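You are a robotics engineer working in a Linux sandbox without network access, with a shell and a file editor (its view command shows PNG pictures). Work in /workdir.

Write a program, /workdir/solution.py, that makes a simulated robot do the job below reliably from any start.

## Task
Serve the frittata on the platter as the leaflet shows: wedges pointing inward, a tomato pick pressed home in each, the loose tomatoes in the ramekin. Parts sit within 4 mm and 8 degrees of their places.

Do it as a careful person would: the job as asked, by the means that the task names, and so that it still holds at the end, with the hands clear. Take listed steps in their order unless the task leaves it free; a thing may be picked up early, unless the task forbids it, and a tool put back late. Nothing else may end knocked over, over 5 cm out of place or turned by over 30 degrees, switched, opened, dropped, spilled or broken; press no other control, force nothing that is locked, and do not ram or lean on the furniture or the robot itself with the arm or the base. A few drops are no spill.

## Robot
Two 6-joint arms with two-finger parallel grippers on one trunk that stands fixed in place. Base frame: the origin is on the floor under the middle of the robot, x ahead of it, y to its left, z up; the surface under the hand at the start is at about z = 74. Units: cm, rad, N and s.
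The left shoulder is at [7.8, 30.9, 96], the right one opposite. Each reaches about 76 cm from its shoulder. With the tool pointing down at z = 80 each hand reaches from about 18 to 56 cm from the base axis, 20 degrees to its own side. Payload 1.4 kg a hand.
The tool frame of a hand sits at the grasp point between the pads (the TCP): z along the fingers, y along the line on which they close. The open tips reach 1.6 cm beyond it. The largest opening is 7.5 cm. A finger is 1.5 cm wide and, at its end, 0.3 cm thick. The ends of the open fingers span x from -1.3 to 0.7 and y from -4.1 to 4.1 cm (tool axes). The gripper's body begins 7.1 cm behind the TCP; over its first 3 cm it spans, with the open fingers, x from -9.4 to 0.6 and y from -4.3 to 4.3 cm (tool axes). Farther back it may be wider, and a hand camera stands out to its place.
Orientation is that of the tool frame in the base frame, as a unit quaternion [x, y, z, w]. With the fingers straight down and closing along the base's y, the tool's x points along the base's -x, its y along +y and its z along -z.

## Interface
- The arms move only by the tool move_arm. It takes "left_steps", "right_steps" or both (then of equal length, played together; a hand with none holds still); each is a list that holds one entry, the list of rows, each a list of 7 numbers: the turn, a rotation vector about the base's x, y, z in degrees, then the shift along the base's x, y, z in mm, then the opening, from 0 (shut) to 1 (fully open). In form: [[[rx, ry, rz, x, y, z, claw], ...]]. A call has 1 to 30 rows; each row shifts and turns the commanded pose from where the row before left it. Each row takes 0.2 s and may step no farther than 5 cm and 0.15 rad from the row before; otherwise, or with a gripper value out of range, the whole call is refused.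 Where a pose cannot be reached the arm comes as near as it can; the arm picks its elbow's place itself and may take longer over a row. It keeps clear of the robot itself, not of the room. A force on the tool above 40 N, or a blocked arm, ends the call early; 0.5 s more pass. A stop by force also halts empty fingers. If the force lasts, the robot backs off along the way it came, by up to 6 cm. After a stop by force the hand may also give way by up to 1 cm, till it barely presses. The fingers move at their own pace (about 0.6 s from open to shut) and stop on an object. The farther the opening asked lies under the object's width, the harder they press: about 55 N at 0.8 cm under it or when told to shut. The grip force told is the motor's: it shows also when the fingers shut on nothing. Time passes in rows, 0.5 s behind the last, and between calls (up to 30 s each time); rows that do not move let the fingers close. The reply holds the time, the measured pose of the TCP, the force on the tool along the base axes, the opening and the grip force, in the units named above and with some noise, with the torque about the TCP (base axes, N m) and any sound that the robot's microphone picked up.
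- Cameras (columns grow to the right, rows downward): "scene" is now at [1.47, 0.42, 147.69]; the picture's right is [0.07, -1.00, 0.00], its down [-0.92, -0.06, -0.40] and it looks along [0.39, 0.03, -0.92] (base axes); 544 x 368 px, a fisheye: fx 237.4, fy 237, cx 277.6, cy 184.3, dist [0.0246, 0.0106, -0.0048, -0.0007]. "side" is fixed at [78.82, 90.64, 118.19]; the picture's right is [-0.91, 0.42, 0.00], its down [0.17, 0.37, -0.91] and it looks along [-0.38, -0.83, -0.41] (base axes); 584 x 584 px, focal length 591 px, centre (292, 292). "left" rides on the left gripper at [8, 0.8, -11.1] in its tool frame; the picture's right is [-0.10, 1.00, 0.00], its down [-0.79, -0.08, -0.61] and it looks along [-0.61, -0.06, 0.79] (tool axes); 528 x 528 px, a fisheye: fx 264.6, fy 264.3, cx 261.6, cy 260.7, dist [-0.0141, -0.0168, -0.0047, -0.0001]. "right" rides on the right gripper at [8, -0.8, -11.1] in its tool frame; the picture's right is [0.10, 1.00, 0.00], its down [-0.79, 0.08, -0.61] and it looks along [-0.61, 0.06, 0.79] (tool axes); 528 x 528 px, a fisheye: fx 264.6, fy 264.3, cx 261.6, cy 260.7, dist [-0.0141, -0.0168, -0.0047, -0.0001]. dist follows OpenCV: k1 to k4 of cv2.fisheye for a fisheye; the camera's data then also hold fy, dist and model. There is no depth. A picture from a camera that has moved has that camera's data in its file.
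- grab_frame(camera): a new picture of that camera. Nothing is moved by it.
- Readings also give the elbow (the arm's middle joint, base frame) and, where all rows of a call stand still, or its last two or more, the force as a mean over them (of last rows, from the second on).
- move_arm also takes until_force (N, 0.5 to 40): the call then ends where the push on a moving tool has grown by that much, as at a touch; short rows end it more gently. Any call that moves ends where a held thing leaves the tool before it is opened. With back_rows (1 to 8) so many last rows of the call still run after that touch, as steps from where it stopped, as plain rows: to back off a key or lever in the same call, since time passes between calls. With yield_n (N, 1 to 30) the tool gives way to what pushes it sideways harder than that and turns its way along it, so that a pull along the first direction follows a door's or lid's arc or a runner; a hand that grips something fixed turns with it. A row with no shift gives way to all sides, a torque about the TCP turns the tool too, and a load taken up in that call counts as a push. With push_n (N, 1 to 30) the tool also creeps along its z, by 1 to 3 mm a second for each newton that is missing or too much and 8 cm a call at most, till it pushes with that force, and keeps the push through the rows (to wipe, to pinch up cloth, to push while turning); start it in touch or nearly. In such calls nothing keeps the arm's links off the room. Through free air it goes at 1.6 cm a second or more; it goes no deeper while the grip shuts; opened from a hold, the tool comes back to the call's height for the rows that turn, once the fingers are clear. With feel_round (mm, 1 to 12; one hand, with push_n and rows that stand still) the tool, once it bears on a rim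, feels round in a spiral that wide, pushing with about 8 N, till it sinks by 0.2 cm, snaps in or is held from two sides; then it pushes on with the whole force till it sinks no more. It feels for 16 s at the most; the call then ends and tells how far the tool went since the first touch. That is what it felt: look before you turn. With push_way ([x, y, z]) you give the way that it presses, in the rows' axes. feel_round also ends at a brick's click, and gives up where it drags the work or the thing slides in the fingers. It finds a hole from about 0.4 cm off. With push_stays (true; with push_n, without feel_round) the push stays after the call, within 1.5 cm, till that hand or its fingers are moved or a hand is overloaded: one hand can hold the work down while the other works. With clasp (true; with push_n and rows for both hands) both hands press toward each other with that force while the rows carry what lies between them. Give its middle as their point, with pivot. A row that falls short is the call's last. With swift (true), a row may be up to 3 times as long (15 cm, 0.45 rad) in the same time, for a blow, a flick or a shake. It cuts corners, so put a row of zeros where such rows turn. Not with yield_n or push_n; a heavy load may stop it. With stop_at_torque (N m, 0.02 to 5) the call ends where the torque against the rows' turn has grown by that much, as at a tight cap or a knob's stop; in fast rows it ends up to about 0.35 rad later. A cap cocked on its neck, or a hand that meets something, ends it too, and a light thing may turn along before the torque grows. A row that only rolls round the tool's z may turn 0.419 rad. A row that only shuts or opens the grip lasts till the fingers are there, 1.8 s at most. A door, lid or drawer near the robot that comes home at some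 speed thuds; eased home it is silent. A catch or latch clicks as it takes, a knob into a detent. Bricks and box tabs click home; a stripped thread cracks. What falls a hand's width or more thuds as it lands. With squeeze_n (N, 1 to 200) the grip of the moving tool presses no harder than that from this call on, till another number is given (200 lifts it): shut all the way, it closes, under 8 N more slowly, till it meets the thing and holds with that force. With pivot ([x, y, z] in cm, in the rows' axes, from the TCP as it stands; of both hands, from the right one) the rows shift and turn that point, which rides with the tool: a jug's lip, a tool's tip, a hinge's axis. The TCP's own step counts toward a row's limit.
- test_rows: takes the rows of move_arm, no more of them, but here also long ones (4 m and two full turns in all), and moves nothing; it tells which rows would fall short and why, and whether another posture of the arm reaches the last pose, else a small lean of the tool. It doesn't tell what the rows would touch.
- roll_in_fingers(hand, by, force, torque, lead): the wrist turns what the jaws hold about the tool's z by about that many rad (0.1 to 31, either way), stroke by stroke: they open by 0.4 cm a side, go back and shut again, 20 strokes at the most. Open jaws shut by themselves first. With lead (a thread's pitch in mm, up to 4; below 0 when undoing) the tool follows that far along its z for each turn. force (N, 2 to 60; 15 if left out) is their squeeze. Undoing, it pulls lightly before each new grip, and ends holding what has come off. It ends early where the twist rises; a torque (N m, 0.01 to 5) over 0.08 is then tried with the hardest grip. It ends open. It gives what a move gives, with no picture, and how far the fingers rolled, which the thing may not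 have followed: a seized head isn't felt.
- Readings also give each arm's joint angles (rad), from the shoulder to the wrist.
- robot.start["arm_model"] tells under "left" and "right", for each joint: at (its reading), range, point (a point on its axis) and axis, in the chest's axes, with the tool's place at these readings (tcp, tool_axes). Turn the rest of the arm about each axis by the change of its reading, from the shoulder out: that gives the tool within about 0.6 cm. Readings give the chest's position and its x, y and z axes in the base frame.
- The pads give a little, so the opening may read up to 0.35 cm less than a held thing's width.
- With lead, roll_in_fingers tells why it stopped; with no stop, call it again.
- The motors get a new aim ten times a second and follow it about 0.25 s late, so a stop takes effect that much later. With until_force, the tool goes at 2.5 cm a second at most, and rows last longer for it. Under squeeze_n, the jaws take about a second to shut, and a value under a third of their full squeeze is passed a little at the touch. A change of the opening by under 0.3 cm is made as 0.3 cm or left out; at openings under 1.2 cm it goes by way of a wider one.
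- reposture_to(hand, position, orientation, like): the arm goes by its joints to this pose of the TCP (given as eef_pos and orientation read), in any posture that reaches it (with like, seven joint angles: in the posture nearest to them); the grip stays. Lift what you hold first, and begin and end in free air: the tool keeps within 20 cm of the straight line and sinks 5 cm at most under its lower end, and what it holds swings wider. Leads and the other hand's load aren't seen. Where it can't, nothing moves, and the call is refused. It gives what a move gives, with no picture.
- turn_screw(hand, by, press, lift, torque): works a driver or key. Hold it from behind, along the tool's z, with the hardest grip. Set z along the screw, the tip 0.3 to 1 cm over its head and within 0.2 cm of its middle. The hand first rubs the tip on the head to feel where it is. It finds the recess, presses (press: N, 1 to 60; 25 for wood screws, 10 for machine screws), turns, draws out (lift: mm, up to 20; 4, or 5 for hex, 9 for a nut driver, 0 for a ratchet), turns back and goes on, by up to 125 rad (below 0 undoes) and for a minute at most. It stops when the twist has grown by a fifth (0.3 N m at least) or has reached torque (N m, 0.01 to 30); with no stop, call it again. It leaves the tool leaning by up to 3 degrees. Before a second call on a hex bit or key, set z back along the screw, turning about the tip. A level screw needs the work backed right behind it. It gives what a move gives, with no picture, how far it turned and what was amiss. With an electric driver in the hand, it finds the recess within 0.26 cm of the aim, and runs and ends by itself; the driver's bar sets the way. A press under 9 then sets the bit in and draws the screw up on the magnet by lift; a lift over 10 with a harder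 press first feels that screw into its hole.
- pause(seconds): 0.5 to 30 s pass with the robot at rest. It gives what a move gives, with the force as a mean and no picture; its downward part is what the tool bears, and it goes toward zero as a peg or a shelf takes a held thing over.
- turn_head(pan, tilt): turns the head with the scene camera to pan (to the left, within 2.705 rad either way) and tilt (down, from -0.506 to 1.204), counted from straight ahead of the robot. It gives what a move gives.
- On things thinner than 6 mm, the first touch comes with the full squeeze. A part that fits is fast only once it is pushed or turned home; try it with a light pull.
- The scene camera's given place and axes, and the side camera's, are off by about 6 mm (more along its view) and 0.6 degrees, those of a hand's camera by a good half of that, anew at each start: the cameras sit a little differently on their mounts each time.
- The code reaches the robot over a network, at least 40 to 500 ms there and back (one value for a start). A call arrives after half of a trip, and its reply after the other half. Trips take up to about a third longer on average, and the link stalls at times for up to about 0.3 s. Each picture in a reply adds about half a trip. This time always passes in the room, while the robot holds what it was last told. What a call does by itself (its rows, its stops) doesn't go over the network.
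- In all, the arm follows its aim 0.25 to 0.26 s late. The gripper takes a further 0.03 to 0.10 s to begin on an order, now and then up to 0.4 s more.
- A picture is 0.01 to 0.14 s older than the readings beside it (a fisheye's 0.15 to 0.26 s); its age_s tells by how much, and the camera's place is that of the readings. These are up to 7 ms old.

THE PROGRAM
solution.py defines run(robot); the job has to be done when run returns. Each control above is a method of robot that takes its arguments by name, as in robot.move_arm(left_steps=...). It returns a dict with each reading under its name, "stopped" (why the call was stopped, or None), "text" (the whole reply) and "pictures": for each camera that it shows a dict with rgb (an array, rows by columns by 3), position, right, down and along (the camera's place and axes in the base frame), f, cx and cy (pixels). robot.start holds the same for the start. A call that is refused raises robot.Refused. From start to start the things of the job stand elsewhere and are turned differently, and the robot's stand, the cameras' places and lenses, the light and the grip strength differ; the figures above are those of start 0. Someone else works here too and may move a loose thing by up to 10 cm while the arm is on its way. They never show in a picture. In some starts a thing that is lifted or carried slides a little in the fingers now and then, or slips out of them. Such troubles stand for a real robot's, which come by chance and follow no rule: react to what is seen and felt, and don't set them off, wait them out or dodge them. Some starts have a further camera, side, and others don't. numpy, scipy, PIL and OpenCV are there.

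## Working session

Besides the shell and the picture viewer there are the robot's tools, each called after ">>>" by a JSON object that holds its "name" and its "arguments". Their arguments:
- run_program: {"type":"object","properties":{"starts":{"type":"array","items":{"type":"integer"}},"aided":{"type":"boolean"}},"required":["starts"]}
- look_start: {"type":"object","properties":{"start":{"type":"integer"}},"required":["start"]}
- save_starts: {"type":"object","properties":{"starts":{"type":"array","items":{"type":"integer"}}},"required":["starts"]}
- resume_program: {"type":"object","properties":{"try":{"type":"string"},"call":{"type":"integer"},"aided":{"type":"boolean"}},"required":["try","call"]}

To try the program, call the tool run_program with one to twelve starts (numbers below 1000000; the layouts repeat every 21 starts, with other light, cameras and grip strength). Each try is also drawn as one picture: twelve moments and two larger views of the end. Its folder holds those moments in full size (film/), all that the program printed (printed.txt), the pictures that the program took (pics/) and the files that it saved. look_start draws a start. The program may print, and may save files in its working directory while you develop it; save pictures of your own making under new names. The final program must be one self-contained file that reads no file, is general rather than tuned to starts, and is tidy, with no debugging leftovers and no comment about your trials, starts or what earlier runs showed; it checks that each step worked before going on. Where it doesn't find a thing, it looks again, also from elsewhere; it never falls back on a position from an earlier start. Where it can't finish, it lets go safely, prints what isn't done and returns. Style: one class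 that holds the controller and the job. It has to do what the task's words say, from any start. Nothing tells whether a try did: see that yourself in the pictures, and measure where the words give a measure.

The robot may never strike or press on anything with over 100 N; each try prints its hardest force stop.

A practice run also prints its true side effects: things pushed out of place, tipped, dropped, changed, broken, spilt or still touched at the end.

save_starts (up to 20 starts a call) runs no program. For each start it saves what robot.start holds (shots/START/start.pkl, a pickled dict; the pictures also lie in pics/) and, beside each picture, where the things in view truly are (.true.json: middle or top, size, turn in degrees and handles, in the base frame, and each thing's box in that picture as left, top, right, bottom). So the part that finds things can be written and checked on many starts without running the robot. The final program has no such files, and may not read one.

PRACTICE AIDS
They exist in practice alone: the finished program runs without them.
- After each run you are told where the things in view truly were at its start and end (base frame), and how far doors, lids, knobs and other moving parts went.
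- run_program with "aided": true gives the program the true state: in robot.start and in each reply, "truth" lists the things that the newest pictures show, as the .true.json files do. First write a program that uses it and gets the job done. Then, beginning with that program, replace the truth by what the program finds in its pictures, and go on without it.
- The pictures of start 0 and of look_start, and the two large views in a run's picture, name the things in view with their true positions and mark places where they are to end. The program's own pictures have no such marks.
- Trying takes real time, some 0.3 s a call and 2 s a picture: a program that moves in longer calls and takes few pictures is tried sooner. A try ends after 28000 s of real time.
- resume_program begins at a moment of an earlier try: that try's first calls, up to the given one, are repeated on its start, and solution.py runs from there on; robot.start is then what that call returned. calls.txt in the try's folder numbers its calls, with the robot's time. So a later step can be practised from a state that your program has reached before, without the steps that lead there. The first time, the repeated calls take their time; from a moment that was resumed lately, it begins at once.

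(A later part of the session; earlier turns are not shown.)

```bash
cd /workdir; cat src/b_wfind.py src/c_room.py
```

```text
# ---------------------------------------------------------------- finding things

CELL = 0.4
MAP = np.stack(np.meshgrid(np.arange(20, 90, CELL), np.arange(-64, 74, CELL), [TABLE], indexing="ij"), -1)[:, :, 0]
COUNTS = {"platter": 1, "board": 1, "holder": 1, "tray": 1, "ramekin": 1, "tomato": 4, "wedge": 6, "pick": 6}
FIXTURES = ("platter", "board", "holder", "tray")
# The heights above the table at which the origin of a thing lies when it rests flat.
RESTS = {"ramekin": (0, FLOOR), "tomato": (1.19, 1.19 + FLOOR, 1.59 + FLOOR), "pick": (1.19,), "wedge": (1.3, 1.3 + FLOOR, 2.5)}
LEAST_MATCH = {"wedge": 0.72, "tomato": 0.7, "ramekin": 0.6}
ON_ITS_SIDE = about(0, np.pi / 2) @ about(2, deg(15.6))
YAWS = about(2, deg(np.arange(0, 360, 10)))
# How a kind is searched for: the levels at which the views are merged, the heights of its origin, its rotations.
SEARCHES = {
    "platter": ((1.0,), (0,), YAWS[:1]), "ramekin": ((1.0, 2.6), (0,), YAWS[:1]), "board": ((1.1,), (0,), YAWS[:18]),
    "holder": ((2.3,), (0,), YAWS[:18]), "tray": ((0.5,), (0,), YAWS[:18]),
    "tomato": ((1.2, 2.0, 2.8, 3.6), (1.2, 2.0, 2.8), YAWS[:1]),
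    "wedge": ((0.7, 1.9, 3.1, 4.3), (1.3, 2.5), np.concatenate([YAWS, YAWS @ ON_ITS_SIDE])),
}


def tie(thing, tilt, yaw, aside, height, anchor=None):
    """Says how well the pose of a thing is known."""
    thing.anchor = thing.pose if anchor is None else anchor
    thing.hold = np.diag(np.array([tilt, tilt, yaw, aside, aside, height]) ** -2.0)
    return thing


def make_thing(kind, frame):
    thing = Record(kind=kind, parts=SHAPES[kind], pose=frame, match=0.0, shown=0, due=0, sides=0, home=False, tries=0, hole_seen=False)
    return tie(thing, *{"wedge": (0.2, 0.3, 2, 0.8), "pick": (0.3, 0.3, 2, 0.8), "tomato": (0.01, 0.01, 2, 0.8),
                        "ramekin": (0.03, 0.01, 2, 0.4)}.get(kind, (0.002, 0.2, 3, 0.02)))


def let_rest(thing, height=0.8):
    """Ties a thing to the surface under it if it seems to lie flat on it, and else loosely to its height."""
    rests = TABLE + np.array(RESTS.get(thing.kind, [0]))
    rest = rests[np.argmin(np.abs(rests - thing.pose[2, 3]))]
    rolls = thing.kind in ("tomato", "pick")
    if thing.kind == "pick":
        # Its knob lies on the table at the lowest.
        axis, slope = thing.pose[:3, 2], -0.26 - 0.3 * max(thing.pose[2, 3] - rests[0], 0)
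        if axis[2] < slope:
            thing.pose = pose(turn_between(axis, polar(heading(axis)) + slope * UP) @ rot(thing.pose), pos(thing.pose))
    tilt, yaw = {"tomato": (0.001, 0.001), "ramekin": (0.05, 0.001), "platter": (0.05, 0.001)}.get(thing.kind, (0.3, 0.3))
    near = abs(rest - max(thing.pose[2, 3], rests[0])) < (0.4 if thing.kind == "ramekin" else 0.22)
    if near and (rolls or thing.pose[2, 2] > np.cos(deg(4))):
        level = rot(thing.pose) if rolls else about(2, heading(thing.pose[:3, 0]))
        return tie(thing, tilt if rolls else 0.003, yaw, 2, 0.03, pose(level, [*thing.pose[:2, 3], rest]))
    return tie(thing, tilt, yaw, 2, height)


def fall(thing):
    """How far a tomato falls when it is let go; all else is set down."""
    rests = TABLE + np.array(RESTS["tomato"])
    return thing.pose[2, 3] - rests[rests < thing.pose[2, 3] + 0.3].max(initial=rests[0]) if thing.kind == "tomato" else 0


def table_colour(views):
    """The colour of the table in one camera; most of the near half of the map is bare."""
    colours = []
    for view in views:
        pixels, seen = in_sight(view, MAP[5:105:3, 50:290:3])
        colours.append(sample(view.colour, pixels[seen]))
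    return np.median(np.concatenate(colours), 0)


def shares(views, points, tint, blockers=()):
    """The share of the views that show a tint at each point; near and steep views count most."""
    total, weights = 0, 1e-4
    for view in views:
        pixels, seen = in_sight(view, points, blockers)
        away, colour = points - pos(view.eye), sample(view.colour, pixels) - view.arm.table
        weight = seen * (np.abs(away[..., 2]) + 2) / norm(away) ** 2
        total, weights = total + weight * np.interp(colour @ TINTS[tint], RAMPS[tint], (0, 1)), weights + weight
    return total / weights


def likely_poses(layers, kind, rotations, heights):
    """Poses at which a shape fills a volume of shares, with little around it: clusters of rivals, best first."""
    part = SHAPES[kind][0]
    steps = CELL * np.arange(-int(part.size / CELL) - 4, int(part.size / CELL) + 5)
    patch = np.stack(np.meshgrid(steps, steps, [0], indexing="ij"), -1)[:, :, 0]
    frames, scores = [], []
    for rotation, height in itertools.product(rotations, heights):
        local = np.array([patch + (level - height) * UP for level in layers]) @ rotation
        depth = (local @ part.planes[:, :3].T + part.planes[:, 3]).max(-1)
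        inside, around = (depth < 0) & (depth > -3), (depth > 0.2) & (depth < 1.3)
        around &= (np.array(list(layers)) > height + (part.points @ rotation[2]).min())[:, None, None]
        if inside.any():
            kernels = inside / inside.sum() - 0.8 * around / around.sum()
            scores.append(sum(cv2.filter2D(share, -1, kernel, borderType=cv2.BORDER_CONSTANT) for share, kernel in zip(layers.values(), kernels)))
            frames.append(pose(rotation, height * UP))
    scores, frames = np.array(scores), np.array(frames)
    best = scores.max(0)
    tops = np.argwhere((best == ndimage.maximum_filter(best, 7)) & (best > 0.1))
    clusters = []
    for i, j in sorted(tops, key=lambda top: -best[tuple(top)]):
        window = np.s_[max(i - 5, 0):i + 6, max(j - 5, 0):j + 6]
        local = scores[:, window[0], window[1]].reshape(len(frames), -1)
        rivals = []
        for k in np.argsort(-local.max(1)):
            frame = shifted(frames[k], MAP[window].reshape(-1, 3)[local[k].argmax()])
            if local[k].max() < 0.75 * best[i, j] or len(rivals) == 4:
                break
            if all(norm(twist_to(frame, rival) * [2, 2, 2, 0.6, 0.6, 1]) > 1 for rival in rivals):
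                rivals.append(frame)
        clusters.append(rivals)
    return clusters


def pick_through(views, centre, blockers=()):
    """The pose of a pick with its tomato here that best explains the green around it, and how green that is."""
    yaw, rise = grid(deg(np.arange(0, 360, 10)), deg([-90, -65, -40, -15, 10, 35, 60, 90]))
    frames = pose(about(2, yaw) @ about(1, np.pi / 2 - rise), centre)
    slices = apply(frames, np.vstack([ring(1.1, -1.55, 12), ring(0.5, -1.8, 4)]))
    green = shares(views, slices, "green", [*blockers, (SHAPES["tomato"][0], frames[0])]).mean(-1)
    return frames[green.argmax()], green.max()


def fitted(views, kind, frames, others):
    """The thing that fits the views best, from these first guesses at its pose."""
    rivals = []
    for frame in frames:
        rivals.append(make_thing(kind, frame))
        if kind in FIXTURES:
            adjust(views, rivals[-1:], (6, 4), others, reach=24)
        adjust(views, rivals[-1:], (4, 2, 1.2), others, reach=6)
        if rivals[-1].match > 0.8:
            break
    return max(rivals, key=lambda thing: thing.match * thing.shown ** 0.25)


def candidates(views, kind):
    """Clusters of poses at which the views suggest a thing of this kind."""
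    levels, heights, rotations = SEARCHES[kind]
    layers = {level: shares(views, MAP + level * UP, SHAPES[kind][0].tint).astype(np.float32) for level in levels}
    return likely_poses(layers, kind, rotations, heights)


def find_things(views, known):
    """The things in the views that are not among the known ones."""
    things = list(known)
    for kinds in (("ramekin",), ("wedge",), ("board",), ("holder",), ("tray",), ("tomato", "pick")):
        clusters = candidates(views, kinds[0]) if any(missing(things, kind) for kind in kinds) else []
        for rivals in clusters[:40]:
            if any(missing(things, kind) for kind in kinds) and not taken(things, kinds[0], rivals[0]):
                thing = fitted(views, kinds[0], rivals, things)
                if "pick" in kinds:
                    frame, green = pick_through(views, pos(thing.pose), parts_of(things))
                    thing = fitted(views, "pick", [frame], things) if green > 0.35 else thing
                if missing(things, thing.kind) and plausible(views, thing, things):
                    things.append(let_rest(thing))
    return things[len(known):]


def missing(things, kind):
    return COUNTS[kind] - sum(thing.kind == kind or (kind == "pick" and pierced(thing)) for thing in things)


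def taken(things, kind, frame):
    """Whether a thing of this kind would lie in one of the things."""
    middle = apply(frame, [SHAPES[kind][0].middle])
    size, round_thing = SHAPES[kind][0].size, kind in ("tomato", "pick")
    return any(distance_to(thing, middle)[0] < (0.9 if round_thing else 0.2)
               or (thing.kind == kind and norm(pos(thing.pose) - pos(frame)) < 0.6 * size)
               for thing in things if round_thing or thing.kind not in ("tomato", "pick"))


def plausible(views, thing, others):
    """Whether a fitted thing lies on the edges, is filled with its tint and has a place of its own."""
    part = thing.parts[0]
    inner = apply(thing.pose, part.middle + 0.75 * (part.points - part.middle))
    filled = shares(views, inner, part.tint, parts_of(others)).mean() if thing.kind in ("wedge", "tomato") else 1
    return (thing.match > LEAST_MATCH.get(thing.kind, 0.5) and thing.sides > 1 and filled > 0.55
            and -0.5 < apply(thing.pose, part.points)[:, 2].min() - TABLE < 4 and not taken(others, thing.kind, thing.pose))


def align_ribs(views, platter, others):
    """Turns the model of the platter onto its ribs, which show as light strips between dark lines. Faint ones tell only of a large turn."""
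    turns = deg(np.arange(-31, 31.1, 0.5))
    rib, radius = grid(np.arange(6) * SECTOR, np.arange(6.0, 13.5))
    tops, aside = radius[:, None] * polar(turns[:, None] + rib) + 1.2 * UP, 0.4 * polar(turns[:, None] + rib + np.pi / 2)
    contrast = 0
    for view in views:
        pixels, seen = in_sight(view, apply(platter.pose, np.array([tops, tops + aside, tops - aside])), parts_of(others))
        middle, left, right = sample(view.colour, pixels)[..., 2]
        contrast += (np.clip(2 * np.minimum(middle - left, middle - right), -0.1, 0.4) * seen.all(0)).sum(1)
    (found,), (strength,) = peaks(contrast[None], turns)
    if strength > 3 or (strength > 1 and abs(found) > deg(4.5)):
        platter.pose = platter.pose @ pose(about(2, found), np.zeros(3))


def hole_depth(views, frame, others):
    """How much darker than its surroundings the spot of the hole is on a wedge in this pose; 0 if no view shows it."""
    spots = HOLE + np.vstack([[0, 0, 0], ring(0.13, 0, 6)])[:, None] + np.vstack([[0, 0, 0], ring(0.55, 0, 8)])
    total, weights = 0, 0.02
    for view in views:
        pixels, seen = in_sight(view, apply(frame, spots), parts_of(others))
        light, away = sample(view.colour, pixels)[..., 2], pos(view.eye) - apply(frame, HOLE)
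        weight = seen.all() * max(unit(away) @ frame[:3, 2] - 0.25, 0) * (20 / norm(away)) ** 2
        total, weights = total + weight * (np.percentile(light[:, 1:], 25, axis=1) - light[:, 0]).max(), weights + weight
    return total / weights


def among(thing, things):
    return any(thing is other for other in things)


def but(things, *left_out):
    return [thing for thing in things if not among(thing, left_out)]


def hold_still(thing, loose, leeway=0.1):
    """Ties a thing to its pose, so that a single view moves it across the line of sight but not along it."""
    if loose:
        return let_rest(thing, min(4 * leeway, 0.8))
    if thing.kind in FIXTURES:
        return tie(thing, 0.001, 0.001, leeway, 0.01, let_rest(thing).anchor)
    return tie(thing, 0.2 * leeway, 0.2 * leeway, leeway, 0.05)


def make_out(views, things, arms):
    """Adds what the views show to the things; the better the things are known, the better the arms' flaws are."""
    if missing(things, "platter"):
        for rivals in candidates(views, "platter")[:1]:
            things.insert(0, make_thing("platter", rivals[0]))
    adjust(views, things[:1], (6, 4, 2.5, 1.5), things[1:], reach=30, arms=arms)
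    for _ in range(4):
        new = find_things(views, things)
        things += new
        rough = [thing for thing in things if thing.kind in FIXTURES[1:]]
        for widths in (2, 1.2, 1), (1,):
            adjust(views, [let_rest(thing) for thing in but(things, *rough)], widths, rough, arms=arms)
        adjust(views, rough, (3, 2, 1.2), but(things, *rough), reach=6)
        if not new or not any(missing(things, kind) for kind in COUNTS):
            break


def vanished(thing, things):
    """Whether the last fit of a known thing had it in sight and did not find it, or found one of the others."""
    if thing.kind not in FIXTURES and taken(but(things, thing), thing.kind, thing.pose):
        return True
    return thing.due > 16 and thing.match < 0.6 * LEAST_MATCH.get(thing.kind, 0.6)


def clearly_seen(thing):
    return thing.shown > 14 and thing.match > 0.8 * LEAST_MATCH.get(thing.kind, 0.6)


def still_there(views, things):
    """Those of the things that the views show where they were."""
    for thing in things:
        adjust(views, [hold_still(thing, not thing.home)], (3, 1.5), but(things, thing), reach=6)
    return [thing for thing in things if not vanished(thing, things)]


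# ---------------------------------------------------------------- obstacles

TALL = 30.0
BODY_MIDDLE, BODY_HALF = np.array([0.0, 0.0, 80.0]), np.array([18.0, 46.5, 9.0])


def unknown_heights():
    """What is taken for granted before the survey: the room above the middle of the table is free."""
    return np.where((MAP[..., 0] > 72) | (MAP[..., 1] < -43.5), TALL, 8.0)


def strangeness(view, things):
    """For each pixel, from 0 to 1: how unlike wood its colour is, and the same with dark patches counted in."""
    yellow, red, light = np.moveaxis(view.colour - view.arm.table, -1, 0)
    coloured = np.max([-yellow / 0.14, -red / 0.07, (yellow - np.maximum(red, 0)) / 0.2, red / 0.35], 0)
    dark = cv2.morphologyEx(light, cv2.MORPH_BLACKHAT, np.ones((35, 35))) / 0.4
    known = np.zeros(light.shape, np.uint8)
    for part, frame in parts_of(things):
        cv2.fillPoly(known, [np.int32(project(view, apply(frame, outline(part, apply(inverse(frame), pos(view.eye)))[0])))], 1)
    return np.clip(2 * np.dstack([coloured, np.maximum(coloured, dark)]) - 1.3, 0, 1) * (1 - cv2.dilate(known, np.ones((5, 5))))[..., None]


def map_heights(views, things):
    """The height of whatever else stands on the table: up to where many views see bare wood through it."""
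    heights, left = np.zeros(MAP.shape[:2] + (2,)), np.ones(MAP.shape[:2], bool)
    for part, frame in parts_of(things):
        spots = (apply(frame, part.points) - MAP[0, 0])[:, 1::-1] / CELL
        left &= cv2.fillConvexPoly(np.zeros(left.shape), cv2.convexHull(np.int32(spots.round())), 1) == 0
    left = np.dstack([ndimage.binary_erosion(left, iterations=2, border_value=1)] * 2)
    blockers = parts_of(thing for thing in things if thing.kind in ("ramekin", "wedge"))
    images = [strangeness(view, things) for view in views]
    for level in np.r_[0.8:8:0.8, 9:TALL:2]:
        cells = left[..., 1].copy()
        points, covered, total, weights = MAP[cells] + level * UP, 0, 0, 1e-4
        for view, image in zip(views, images):
            pixels, seen = in_sight(view, points, blockers)
            weight = (seen / norm(points - pos(view.eye)))[:, None]
            total, weights = total + weight * sample(image, pixels), weights + weight
            covered += in_sight(view, points)[1][:, None]
        left[cells] &= np.where(covered > 1, total > 0.6 * weights, unknown_heights()[cells][:, None] > level)
        left = ndimage.binary_opening(left, np.ones((2, 2, 1)))
        heights[left] = level + (0.8 if level < 8 else 2)
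    # The robot's own body shows behind the map's near edge. What is merely dark and flat is a shadow.
    heights[:10] = heights[10]
    return np.where(heights[..., 1] > 3.5, heights[..., 1], heights[..., 0])


def distance_field(heights):
    """The distance to the nearest obstacle, up to 7 cm, in layers above the table."""
    flat = np.array([cv2.distanceTransform((heights <= z).astype(np.uint8), cv2.DIST_L2, 5) for z in np.arange(0, TALL, CELL)])
    flat = np.clip((flat - 1) * CELL, -CELL, 7)
    field = flat.copy()
    for i in range(1, int(7 / CELL)):
        field[i:] = np.minimum(field[i:], np.hypot(flat[:-i], (i - 0.5) * CELL))
    return np.moveaxis(field, 0, -1)


def room_around(scene, points, radii=0.0):
    """The distance from points or spheres to the mapped obstacles, the robot's body, the things and the table.

    The table's top is known best of all, so it counts as a little farther off than it is.
    """
    flat = points.reshape(-1, 3)
    room = ndimage.map_coordinates(scene.field, ((flat - MAP[0, 0]) / CELL).T, order=1, mode="nearest")
    room = np.minimum(room, (np.abs(flat - BODY_MIDDLE) - BODY_HALF).max(1) - 1.5)
    low = np.flatnonzero(flat[:, 2] < TABLE + 13)
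    for thing in scene.things:
        span = max(norm(part.middle) + part.size for part in thing.parts) + 4
        near = low[norm(flat[low] - pos(thing.pose)) < span]
        room[near] = np.minimum(room[near], distance_to(thing, flat[near]))
    return np.minimum(room.reshape(points.shape[:-1]) - radii, np.maximum(2 * (points[..., 2] - radii - TABLE) + 0.1, -1))


def clearance(scene, arm, q, gap, load=None):
    """For each posture, the least room around the hand, the links and the points of a load, given in the tool's frame.

    The other arm counts as parked.
    """
    tools, (links, radii) = tool_pose(arm, q), link_spheres(arm, q)
    points, radii = [hand_points(tools, gap), links], np.r_[HAND[:, 3], radii]
    if load is not None:
        points, radii = points + [apply(tools, load)], np.r_[radii, np.zeros(len(load))]
    return np.minimum(room_around(scene, np.concatenate(points, -2), radii).min(-1), apart(arm_spheres(arm, q), arm.rival) - 6.5)


def apart(spheres, other_spheres):
    (mine, my_radii), (theirs, their_radii) = spheres, other_spheres
    return (norm(mine[..., :, None, :] - theirs[..., None, :, :]) - my_radii[:, None] - their_radii).min((-1, -2))
```

```bash
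cd /workdir; cat src/d_plan.py
```

```text
# ---------------------------------------------------------------- planning

HOVER = 4.5
PAD = np.array([0.05, 0.0, 1.0])
FINGERTIP = np.array([0.2, 0.0, 1.3])
TILTS = deg(np.r_[-45:30:7.5, 30:48:4, 49:60:2])
FLIPS = np.array([0, np.pi])
RIM_GAP = 2.0


def strain(arm, q):
    """What speaks against postures for coming near a joint's stop or the end of the reach; infinite beyond it.

    A plan that is made with an empty hand keeps some room for how the grasp turns out.
    """
    room = joint_room(arm, q) + 0.05 * bool(arm.load)
    return np.where(room < 0, np.inf, 12 * np.maximum(0.25 - room, 0) ** 2 + 5 * np.maximum(0.8 - q[..., 2], 0) ** 2)


def crowding(room):
    return np.where(room < 0.05, np.inf, 6 * np.maximum(0.8 - room, 0) ** 2)


def raised(arm, tool, height):
    """The pose from which the hand comes down to this one. A wedge comes tip first, past the ramekin's flaring rim."""
    if not arm.load:
        return backed(tool, height)
    return shifted(tool, height * (UP + 0.2 * (arm.load.kind == "wedge") * rot(tool) @ arm.held[:3, 0]))


def entry_strain(arm, tools):
    return strain(arm, joint_angles(arm, tools)) + 0.3 * strain(arm, joint_angles(arm, backed(tools, HOVER)))


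def entry_room(scene, arm, tools, gaps):
    """The least room around the hand on its way down to these poses; the fingertips alone rule out most of them."""
    gaps = gaps + np.zeros(len(tools))
    room = room_around(scene, hand_points(tools, gaps, HAND[HAND[:, 2] > 0])).min(-1)
    for height in 0, 1, 2.5:
        k = room > -0.1
        room[k] = np.minimum(room[k], clearance(scene, arm, joint_angles(arm, backed(tools[k], height)), gaps[k]) + 0.15 * height)
    return room


def without(scene, *things):
    return Record(things=but(scene.things, *things), field=scene.field, lane=scene.lane)


def cheapest(costs, surcharge):
    """The index and the total of the best choice, where the surcharge is too slow to be reckoned for all."""
    order = np.argsort(costs)[:np.isfinite(costs).sum()]
    best, least = None, np.inf
    for first in range(0, len(order), 200):
        chunk = order[first:first + 200]
        if costs[chunk[0]] >= least - 0.05:
            break
        totals = costs[chunk] + surcharge(chunk)
        if totals.min() < least:
            best, least = chunk[totals.argmin()], totals.min()
    return best, least


def on_its_side(thing):
    return thing.kind == "wedge" and abs(thing.pose[2, 2]) < 0.6


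def tip_angle(held):
    """How far a held pick's tip points from the fingers' way toward the camera."""
    return np.arctan2(-held[..., 0, 2], -held[..., 2, 2])


def pinches_slice(held):
    """Whether fingers that close on a pick's tomato would meet the slice under it first."""
    x, y, z = np.moveaxis(apply(held, ring(1.33, -1.28, 24)), -1, 0)
    front, back = (np.interp(-z, -FINGER[:, 0], FINGER[:, i]) for i in (1, 2))
    return ((np.abs(y) > 1.1) & (z < 1.7) & (x < front + 0.1) & (x > back - 0.1)).any(-1)


def grasps(thing):
    """Poses of the tool that take hold of a thing, its width there, the openings to come with, and what speaks against each."""
    at, banks, shallow = pos(thing.pose), deg(np.arange(-32, 33, 8)), 0
    if thing.kind == "ramekin":
        around, spare, flip, skew, bank, tilt = grid(deg(np.arange(0, 360, 15)), [2.2], FLIPS, deg([-30, -15, 0, 15, 30]), 2 * banks[2:-2], TILTS)
        seats = pose(about(2, around) @ about(0, deg(-15)), at + 3.8 * polar(around + np.pi / 2) + 2.2 * UP)
        widths, costs = 0.4, (skew / 0.3) ** 2 + (bank / 0.25) ** 2
    elif on_its_side(thing):
        spare, flip, skew, bank, tilt = grid([1.9], FLIPS, deg([-12, 0, 12]), banks[1:-1], TILTS)
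        seats = pose(about(2, heading(thing.pose[:3, 2]) + np.pi / 2), apply(thing.pose, [2.1, 0.7 * np.sign(thing.pose[2, 1]), 0]))
        widths, costs = 2.5, (skew / 0.25) ** 2 + (bank / 0.22) ** 2
    elif thing.kind == "wedge":
        along, rise, spare, flip, skew, bank, tilt = grid([0.6, 1.4, 2.3], [0, 0.4], [1.4, 2.3], FLIPS, deg([-12, 0, 12]), banks[1:-1], TILTS)
        # The fingers bear on the tapered sides with that edge of theirs which is nearest to the wide end.
        edges = apply(placed(tool_rotation(flip, 0 * bank, tilt), PAD, (rise - 0.1)[:, None] * UP), FINGER_EDGES)
        high, low = (np.where(edges[..., 2] < level, edges[..., 0], -9).max(1) for level in (1.1, 0.1))
        seats = thing.pose @ pose(np.eye(3), np.c_[along - high, 0 * along, rise - 0.1])
        widths = 2.85 + 0.56 * along
        costs = (skew / 0.25) ** 2 + (bank / 0.22) ** 2 + (along - 1.4) ** 2 + rise + 2 * (high - low) ** 2
    elif thing.kind == "tomato":
        rise, shallow, spare, flip, skew, bank, tilt = grid([0, 0.2, 0.35], [0, 1], [0.8, 1.6], FLIPS, deg(np.arange(-90, 90, 10)), banks, TILTS)
        seats, widths, costs = pose(np.eye(3), at + rise[:, None] * UP), 2.3, (bank / 0.4) ** 2 + (rise / 0.25) ** 2
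    else:
        # A pick is taken by its tomato, or else by its stick near the tip or by its knob.
        spot, rise, spare, flip, skew, bank, tilt = grid(range(5), [0, 0.25], [0.9, 1.7, 2.5], FLIPS, deg(np.arange(-40, 41, 10)), banks, TILTS)
        along, shallow, widths, costs = np.array([[0, 0, 2.3, 0], [0.3, 0, 2.3, 0.3], [0.2, 1, 2.3, 0.3], [-2.9, 0, 0.15, 6], [3, 0, 0.45, 7]])[spot].T
        spots = np.maximum(at + np.outer(along, thing.pose[:3, 2]), [0, -99, TABLE + 0.6])
        seats = pose(about(2, heading(thing.pose[:3, 2])), spots + rise[:, None] * UP)
        costs = costs + (bank / 0.4) ** 2 + (rise / 0.25) ** 2 + (spare > 2)
    tools = seats @ placed(tool_rotation(flip + skew, bank, tilt), PAD + np.outer(shallow, FINGERTIP - PAD), np.zeros(3))
    if thing.kind == "pick":
        held, k = inverse(tools) @ thing.pose, widths > 1
        costs += (held[:, 1, 2] / np.where(k, 0.25, 0.4)) ** 2
        costs[k] += 2 * pinches_slice(held[k])
    return Record(tools=tools, widths=widths + 0 * spare, gaps=widths + spare, costs=costs + 3 * shallow + 0.5 * (tilt - 0.25) ** 2)


def plan_grasp(scene, arm, thing, places=None, limit=np.inf):
    """The best grasp from which the thing can go to one of the places; with none given, a pick is to be pivoted."""
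    options = grasps(thing)
    costs = options.costs + entry_strain(arm, options.tools)
    able = costs < limit
    tools, gaps, costs = options.tools[able], options.gaps[able], costs[able]
    holds, ends = inverse(thing.pose) @ tools, tools.copy()
    if places:
        onward = np.full(len(tools), np.inf)
        for frame, cost in zip(places.frames, places.costs):
            totals = cost + strain(arm, joint_angles(arm, frame @ holds))
            ends[totals < onward], onward = frame @ holds[totals < onward], np.minimum(onward, totals)
        costs = costs + onward
    elif thing.kind == "pick":
        held = inverse(holds)
        costs[(tip_angle(held) < deg(40)) | (np.abs(held[:, 1, 2]) > 0.3) | (norm(pos(held) - PAD) > 0.45)] = np.inf

    def surcharge(k):
        extra = crowding(entry_room(scene, arm, tools[k], gaps[k]))
        if places and places.firm:
            free = np.isfinite(extra)
            extra[free] += crowding(entry_room(without(scene, thing), arm, ends[k[free]], gaps[k[free]]) + 0.1)
        return extra

    best, cost = cheapest(np.where(costs < limit, costs, np.inf), surcharge)
    return None if cost >= limit else Record(arm=arm, thing=thing, tool=tools[best], gap=gaps[best], width=options.widths[able][best], cost=cost)


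def choice(frames, costs=0.0, firm=True):
    """Places to which a thing may go; if they are not firm, there are more of their kind."""
    return Record(frames=frames, costs=costs + np.zeros(len(frames)), firm=firm)


def plan_release(scene, arm, places):
    """The best of the places for what the hand holds, and how wide to open there."""
    place, spare = grid(np.arange(len(places.frames)), [1.8, 1.2, 0.7])
    tools = places.frames[place] @ inverse(arm.held)
    costs = places.costs[place] + entry_strain(arm, tools) + 0.5 * (1.8 - spare) ** 2
    costs += 0.7 * np.abs(joint_angles(arm, shifted(tools, HOVER * UP)) - arm.reading).max(1)
    best, cost = cheapest(costs, lambda k: crowding(entry_room(scene, arm, tools[k], arm.gap + spare[k]) + 0.1))
    return None if best is None else Record(frame=places.frames[place[best]], gap=arm.gap + spare[best], cost=cost)


def on_platter(platter, angle, radius, height):
    return platter.pose @ pose(about(2, angle), radius * polar(angle) + height * UP)


def slots(platter):
    return on_platter(platter, (np.arange(6) + 0.5) * SECTOR, WEDGE_PLACE, FLOOR + 1.3)


def nearest_slot(platter, wedge):
    return min(slots(platter), key=lambda slot: norm(pos(slot) - pos(wedge.pose)))


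def ramekin_places(platter):
    return choice(on_platter(platter, deg(np.arange(0.0, 360, 10)), 0, FLOOR))


def tomato_places(arm, platter, ramekin, tomatoes):
    """Places in the ramekin beside the tomatoes there: the leaflet's square, from the far side, and as low as can be."""
    angle, drop = grid(deg(np.arange(0, 360, 15)), [0.1, 0.5, 0.9, 1.3, 1.8])
    spots = pos(ramekin.pose) + 1.75 * polar(angle + heading(platter.pose[:3, 0])) + (1.58 + drop[:, None]) * UP
    costs = 0.6 * drop ** 2 + 2 * np.sin(2 * angle) ** 2 - 0.15 * (norm(spots[:, :2] - arm.base[:2]) - norm(pos(ramekin.pose)[:2] - arm.base[:2]))
    for tomato in tomatoes:
        away = spots - pos(tomato.pose)
        costs += np.where(norm(away) < 2.4, np.inf, 4 * np.maximum(2.5 - norm(away[:, :2]), 0) ** 2)
    spot, yaw, bank, tilt = grid(np.flatnonzero(np.isfinite(costs)), deg(np.arange(-60, 61, 20)), deg([-15, 0, 15]), deg(np.arange(10, 46, 7)))
    rotations = tool_rotation(heading(pos(ramekin.pose) - arm.base) + yaw, bank, tilt)
    return choice(pose(rotations @ rot(arm.held), spots[spot]), costs[spot] + bank ** 2)


def levelled(thing):
    """The rotation nearest to the thing's in which it lies at rest."""
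    axis = thing.pose[:3, 2]
    if thing.kind == "pick":
        return turn_between(axis, polar(heading(axis)) - 0.08 * UP) @ rot(thing.pose)
    if on_its_side(thing):
        faces = SHAPES["wedge"][0].planes[:, :3] @ rot(thing.pose).T
        return turn_between(faces[faces[:, 2].argmin()], -UP) @ rot(thing.pose)
    return turn_between(axis, UP * np.sign(axis[2])) @ rot(thing.pose)


def ways_to_lie(thing):
    """The rotations in which a thing may be laid down, and what speaks against each.

    A wedge on its side is best leant so far that it falls flat, once the face with its hole is known.
    """
    level = levelled(thing)
    if on_its_side(thing) and thing.hole_seen:
        leant = turn(np.outer(deg([62, 54]), np.cross(level[:, 2], UP))) @ level
        return np.array([*leant, level, rot(thing.pose)]), np.array([0, 1, 8, 14])
    return np.array([level, rot(thing.pose)]), np.array([0, 8])


def spare_places(scene, arm, user, thing, count=3):
    """Free places on the table where an arm can lay a thing so that it is handy for the arm that is to use it."""
    x, y = grid(np.arange(25, 68, 2.0), np.arange(-50, 53, 2.0))
    spots, scene, size = np.c_[x, y, TABLE + 0 * x], without(scene, thing), norm(corners(thing)).max()
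    low, high = (room_around(scene, spots[:, None] + np.vstack([ring(0, z, 1), ring(size / 2, z, 8), ring(size, z, 16)])).min(1) for z in (0.6, 2.5))
    costs = np.where(low < 0.9, 400, 0.5 * (5.1 - high) ** 2) + 0.02 * norm(spots - pos(thing.pose)) + 2 * (x < 26)
    for base, weight in (arm.base, 0.3), (user.base, 1.5):
        costs += weight * (np.maximum(np.abs(norm(spots[:, :2] - base[:2]) - 38) - 4, 0) / 4) ** 2
    costs += np.interp(norm(spots[:, None] - scene.lane).min(1) - RIM - size, [1.6, 2, 3.5, 5.5], [200, 4, 1, 0])
    best = np.argsort(costs)[:min(4 * count, max((costs < 400).sum(), 1)):4]
    ways, drawbacks = ways_to_lie(thing)
    spot, yaw, way = grid(best, deg(np.arange(0, 360, 15)), range(len(ways)))
    rotations = about(2, yaw) @ ways[way]
    frames = pose(rotations, spots[spot] + (0.03 - (rotations[:, 2] @ corners(thing).T).min(1))[:, None] * UP)
    # A wedge that lies crosswise can be taken from either end; a pick is best taken from beyond its tip.
    outward = heading(spots[spot] - user.base)
    off = {"wedge": wrap(heading(rotations[:, :, 0]) + np.pi / 2 - outward, np.pi),
           "pick": wrap(heading(rotations[:, :, 2]) - outward)}.get(thing.kind, 0)
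    return choice(frames, costs[spot] - costs[best[0]] + 2 * off ** 2 + drawbacks[way], firm=False)


def plan_shove(scene, arm, wedge):
    """A push with the shut fingertips that swings the tip of a wedge round to where it can be taken."""
    level = placed(about(2, heading(wedge.pose[:3, 0])), [-2.6, 0, 0], apply(wedge.pose, [-2.6, 0, 0]))
    yaw, bank, tilt = grid(heading(pos(wedge.pose) - arm.base) + deg(np.arange(-90, 91, 15)), deg([-30, -15, 0, 15, 30]), TILTS)
    plans = []
    for side, sweep, rise in itertools.product((1, -1), (1.5, 3), (0, 0.6)):
        start, end = apply(level, [[-2.6, 2.6 * side, rise], [-2.6, -sweep * side, rise]])
        after = level @ placed(about(2, side * np.arctan((sweep + 1) / 5.3)), [2.7, 0, 0], [2.7, 0, 0])
        starts, ends = (placed(tool_rotation(yaw, bank, tilt), FINGERTIP, point) for point in (start, end))
        off = wrap(heading(after[:3, 0]) - heading(pos(after) - arm.base), np.pi)
        costs = entry_strain(arm, starts) + entry_strain(arm, ends) + bank ** 2 + 0.5 * tilt ** 2 + 2 * off ** 2
        costs += 0.3 * (norm(pos(after) - arm.base) - norm(pos(wedge.pose) - arm.base))
        costs += 3 * max(1.5 - room_around(without(scene, wedge), apply(after, corners(wedge)).clip([0, -99, TABLE + 2])).min(), 0)
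        best, cost = cheapest(costs, lambda k: crowding(entry_room(scene, arm, starts[k], 0.0))
                              + crowding(entry_room(without(scene, wedge), arm, ends[k], 0.0)))
        if best is not None:
            plans.append(Record(start=starts[best], end=ends[best], after=after, cost=cost))
    return min(plans, key=lambda plan: plan.cost, default=None)


def workplace(scene, arms, platter):
    """A place for the platter at which both arms reach all over it."""
    spots = np.stack(grid(np.arange(41.5, 50, 0.5), platter.pose[1, 3] + np.arange(-3, 3.1, 0.5), [TABLE]), -1)
    fixed = without(scene, platter, *(thing for thing in scene.things if thing.kind not in FIXTURES))
    room = room_around(fixed, spots[:, None] + ring(RIM, 1, 48)).min(1)
    costs = 8 * np.maximum(2 - room, 0) ** 2 + 0.02 * sum(norm(spots - arm.base) ** 2 for arm in arms)
    return spots[costs.argmin()]


def plan_slide(scene, arm, platter, way):
    """The best pinch on the near rim with which a hand can draw or push the platter along a way."""
    off, flip, lean, tilt = grid(deg(np.arange(-12, 13, 3)), FLIPS, deg([10, 20, 30]), deg(np.arange(-40, 41, 10)))
    around = heading(-np.sign(way[0]) * way) + off
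    seats = pose(about(2, around - np.pi / 2) @ about(0, -lean), pos(platter.pose) + 14.12 * polar(around) + 1.03 * UP)
    tools = seats @ placed(tool_rotation(flip, 0 * flip, tilt), FINGERTIP, np.zeros(3))
    costs = entry_strain(arm, tools) + entry_strain(arm, shifted(tools, way)) + 3 * (lean - 0.45) ** 2 + tilt ** 2 + 20 * off ** 2
    around_it = without(scene, platter, *(thing for thing in scene.things if rides(platter, thing)))
    best, cost = cheapest(costs, lambda k: crowding(0.15 + np.minimum(entry_room(scene, arm, tools[k], RIM_GAP),
                                                                      entry_room(around_it, arm, shifted(tools[k], way), RIM_GAP))))
    return None if best is None else Record(arm=arm, tool=tools[best], cost=cost)


PEG = np.array([0.1, 0.0, 0.7])
PEG_RADIUS = 3.1
# A pick is turned in the fingers until its tip leans by this much from their way.
TIP_ANGLE = deg(41)


def peg_poses(tool, held, rotation, angles, backs=0.0):
    """Poses of the helping hand whose shut fingertips lie across the stick of a held pick at these angles, or so far short of it."""
    angles, backs = np.broadcast_arrays(np.atleast_1d(angles), backs)
    offsets = PEG_RADIUS * np.stack([np.sin(angles), np.full(len(angles), -held[1, 2]), np.cos(angles)], -1)
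    return placed(rotation, PEG + np.outer(backs, UP), apply(tool, pos(held) + offsets))


def plan_pivot(scene, arm, helper):
    """Where the two hands meet to turn a pick: the holding hand's pose and the helping hand's rotation."""
    spots = np.stack(grid(np.arange(34, 45, 2), np.arange(-16, 1, 2), TABLE + np.arange(10, 20)), -1)
    yaw = heading(spots - helper.base)
    tools = placed(tool_rotation(yaw + np.pi / 2, 0 * yaw, deg(10) + 0 * yaw), PAD, spots)
    rotations = about(2, yaw) @ about(1, deg(-65)) @ about(2, -np.pi / 2) @ DOWNWARD
    pegs = joint_angles(helper, np.array([peg_poses(tool, arm.held, rotation, deg([150, 90, 30])) for tool, rotation in zip(tools, rotations)]))
    q = joint_angles(arm, tools)
    costs = strain(arm, q) + strain(helper, pegs).max(1) + 0.15 * spots[:, 2] + 0.004 * norm(spots[:, :2] - [41, -6]) ** 2
    swept = PAD + np.vstack([ring(4, 0, 12)[:, [0, 2, 1]]])
    best, _ = cheapest(costs, lambda k: crowding(np.minimum(clearance(scene, arm, q[k], arm.gap, swept),
                                                            clearance(scene, helper, pegs[k], 0.0).min(1)) - 1.5))
    if best is None:
        raise RuntimeError("no room to turn the pick")
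    return tools[best], rotations[best]


def pick_places(wedge, held):
    """Poses of a held pick that stands pressed home in a wedge."""
    upright = turn_between(held[:3, 2], UP) @ rot(held)
    return choice(pose(about(2, deg(np.arange(0, 360, 6))) @ upright, apply(wedge.pose, PICK_SEAT)))


def off_midline(thing, held):
    """How far the middle of a held thing, where the pads touch it, lies to one side of the tool's axis."""
    axis = {"wedge": held[:3, 0], "pick": held[:3, 2]}.get(thing.kind, np.zeros(3))
    return held[1, 3] + axis[1] * (axis @ (PAD - pos(held)))


def centred(arm, thing, held):
    """The pose of a thing in the hand, kept near the middle between the fingers, where good pictures have shown that to be."""
    aside = off_midline(thing, held) - np.median(arm.midlines)
    return held if thing.kind == "ramekin" else shifted(held, [0, np.clip(aside, -0.08, 0.08) - aside, 0])


def load_points(arm):
    """The corners of what the hand holds, in the tool's frame."""
    if arm.load:
        return apply(arm.held, np.vstack([part.points[::1 + len(part.points) // 20] for part in arm.load.parts]))
    return None


def detours(arm, start, goal):
    """Lists of postures that end at the goal: the direct way first, then higher ones and ones nearer to the robot."""
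    def lifted(q, up, back):
        return joint_angles(arm, shifted(tool_pose(arm, q), up * UP - back * polar(q[0])))

    yield [goal]
    for up, back in ((3, 0), (6, 0), (6, 6), (12, 4), (16, 14)):
        yield [lifted((start + goal) / 2, up, back), goal]
        yield [lifted(start, up, back), lifted(goal, up, back), goal]
        yield [lifted(start, up, back), lifted((start + goal) / 2, up + 3, back + 8), lifted(goal, up, back), goal]


def postures(start, stations):
    return np.vstack([np.linspace(a, b, int(3 + np.abs(b - a).max() / 0.03)) for a, b in zip([start, *stations], stations)])


def plan_way(scene, arm, start, goal, gap):
    """Postures that lead to the goal clear of everything: the first of the usual ways that does, or the best one bent at random."""
    load, random = load_points(arm), np.random.default_rng()
    needed = min(1.5, clearance(scene, arm, np.array([start, goal]), gap, load).min() - 0.15)
    room = min(-0.15, joint_room(arm, np.array([start, goal])).min() - 0.02)

    def lack(stations):
        path = postures(start, stations)
        return np.maximum(needed - clearance(scene, arm, path, gap, load), 0) + 10 * np.maximum(room - joint_room(arm, path), 0)

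    ways = []
    for stations in detours(arm, start, goal):
        ways.append((lack(stations).sum(), stations))
        if ways[-1][0] == 0:
            return stations
    least, best = min((way for way in ways if len(way[1]) == 4), key=lambda way: way[0])
    for _ in range(400):
        bend = random.normal(0, random.choice([0.05, 0.15]), (4, 6)) * random.integers(0, 2, (4, 1)) * [[1], [1], [1], [0]]
        least, best = min((least, best), (lack(best + bend).sum(), best + bend), key=lambda way: way[0])
        if least == 0:
            break
    if lack(best).max() > max(needed - 0.7, 0.1):
        raise RuntimeError("no free way for the %s arm" % arm.name)
    return best


def viewpoint(scene, arm, point, earlier=(), wanted=UP, distances=(6, 10)):
    """A posture from which the hand's camera looks at a point, from another side than the earlier views did."""
    yaw, bank, tilt, aside, ahead = grid(heading(point - arm.base) + deg(np.arange(-100, 101, 20)), deg([-30, -15, 0, 15, 30]),
                                         deg(np.arange(-30, 46, 15)), [2.5, 7], distances)
    tools = placed(tool_rotation(yaw, bank, tilt), np.c_[aside, 0 * aside, ahead], point)
    q, sights = joint_angles(arm, tools), unit(pos(tools @ arm.seat) - point)
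    costs = 4 * (1 - sights @ wanted) + 0.3 * np.abs(q - arm.reading).max(1) + 0.05 * ahead + strain(arm, q)
    costs[pos(tools)[:, 2] - point[2] < 0.6 * distances[0]] = np.inf
    for view in earlier:
        costs += 3 * np.exp(-(norm(sights - unit(pos(view.eye) - point)) / 0.45) ** 2)
    best, _ = cheapest(costs, lambda k: crowding(clearance(scene, arm, q[k], FULL_GAP, load_points(arm)) - 1.2))
    if best is None:
        raise RuntimeError("no place to look from")
    return q[best]


def in_place(things, platter, thing, tolerance):
    """Whether a thing is where the leaflet shows it."""
    served = [other for other in things if other.home]
    if thing.kind == "tomato":
        spots = [apply(inverse(other.pose), pos(thing.pose)) for other in served if other.kind == "ramekin"]
        return any(norm(spot[:2]) < 2.8 and spot[2] < 2.6 for spot in spots)
    if thing.kind == "pick":
        return False
    # The ramekin is centred by its ring as soon as it stands on the floor.
    places, tolerance = (slots(platter), tolerance) if thing.kind == "wedge" else (ramekin_places(platter).frames, 0.45)
    errors = np.array([twist_to(place, thing.pose) for place in places])
    return bool(((norm(errors[:, 3:5]) < tolerance) & (np.abs(errors[:, 5]) < 0.4) & (norm(errors[:, :3]) < deg(6))).any())


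def rides(platter, thing):
    return thing is not platter and norm(apply(inverse(platter.pose) @ thing.pose, corners(thing))[:, :2]).max() < RIM


def rim_gap(thing, places):
    """How near the platter's rim comes to a thing if the platter is at these places."""
    return norm((apply(thing.pose, corners(thing))[:, None] - places)[..., :2]).min() - RIM


def in_the_way(thing, lane):
    return rim_gap(thing, lane[-1]) < 1.2 or rim_gap(thing, lane) < min(rim_gap(thing, lane[0]) - 1, 0.5)
```

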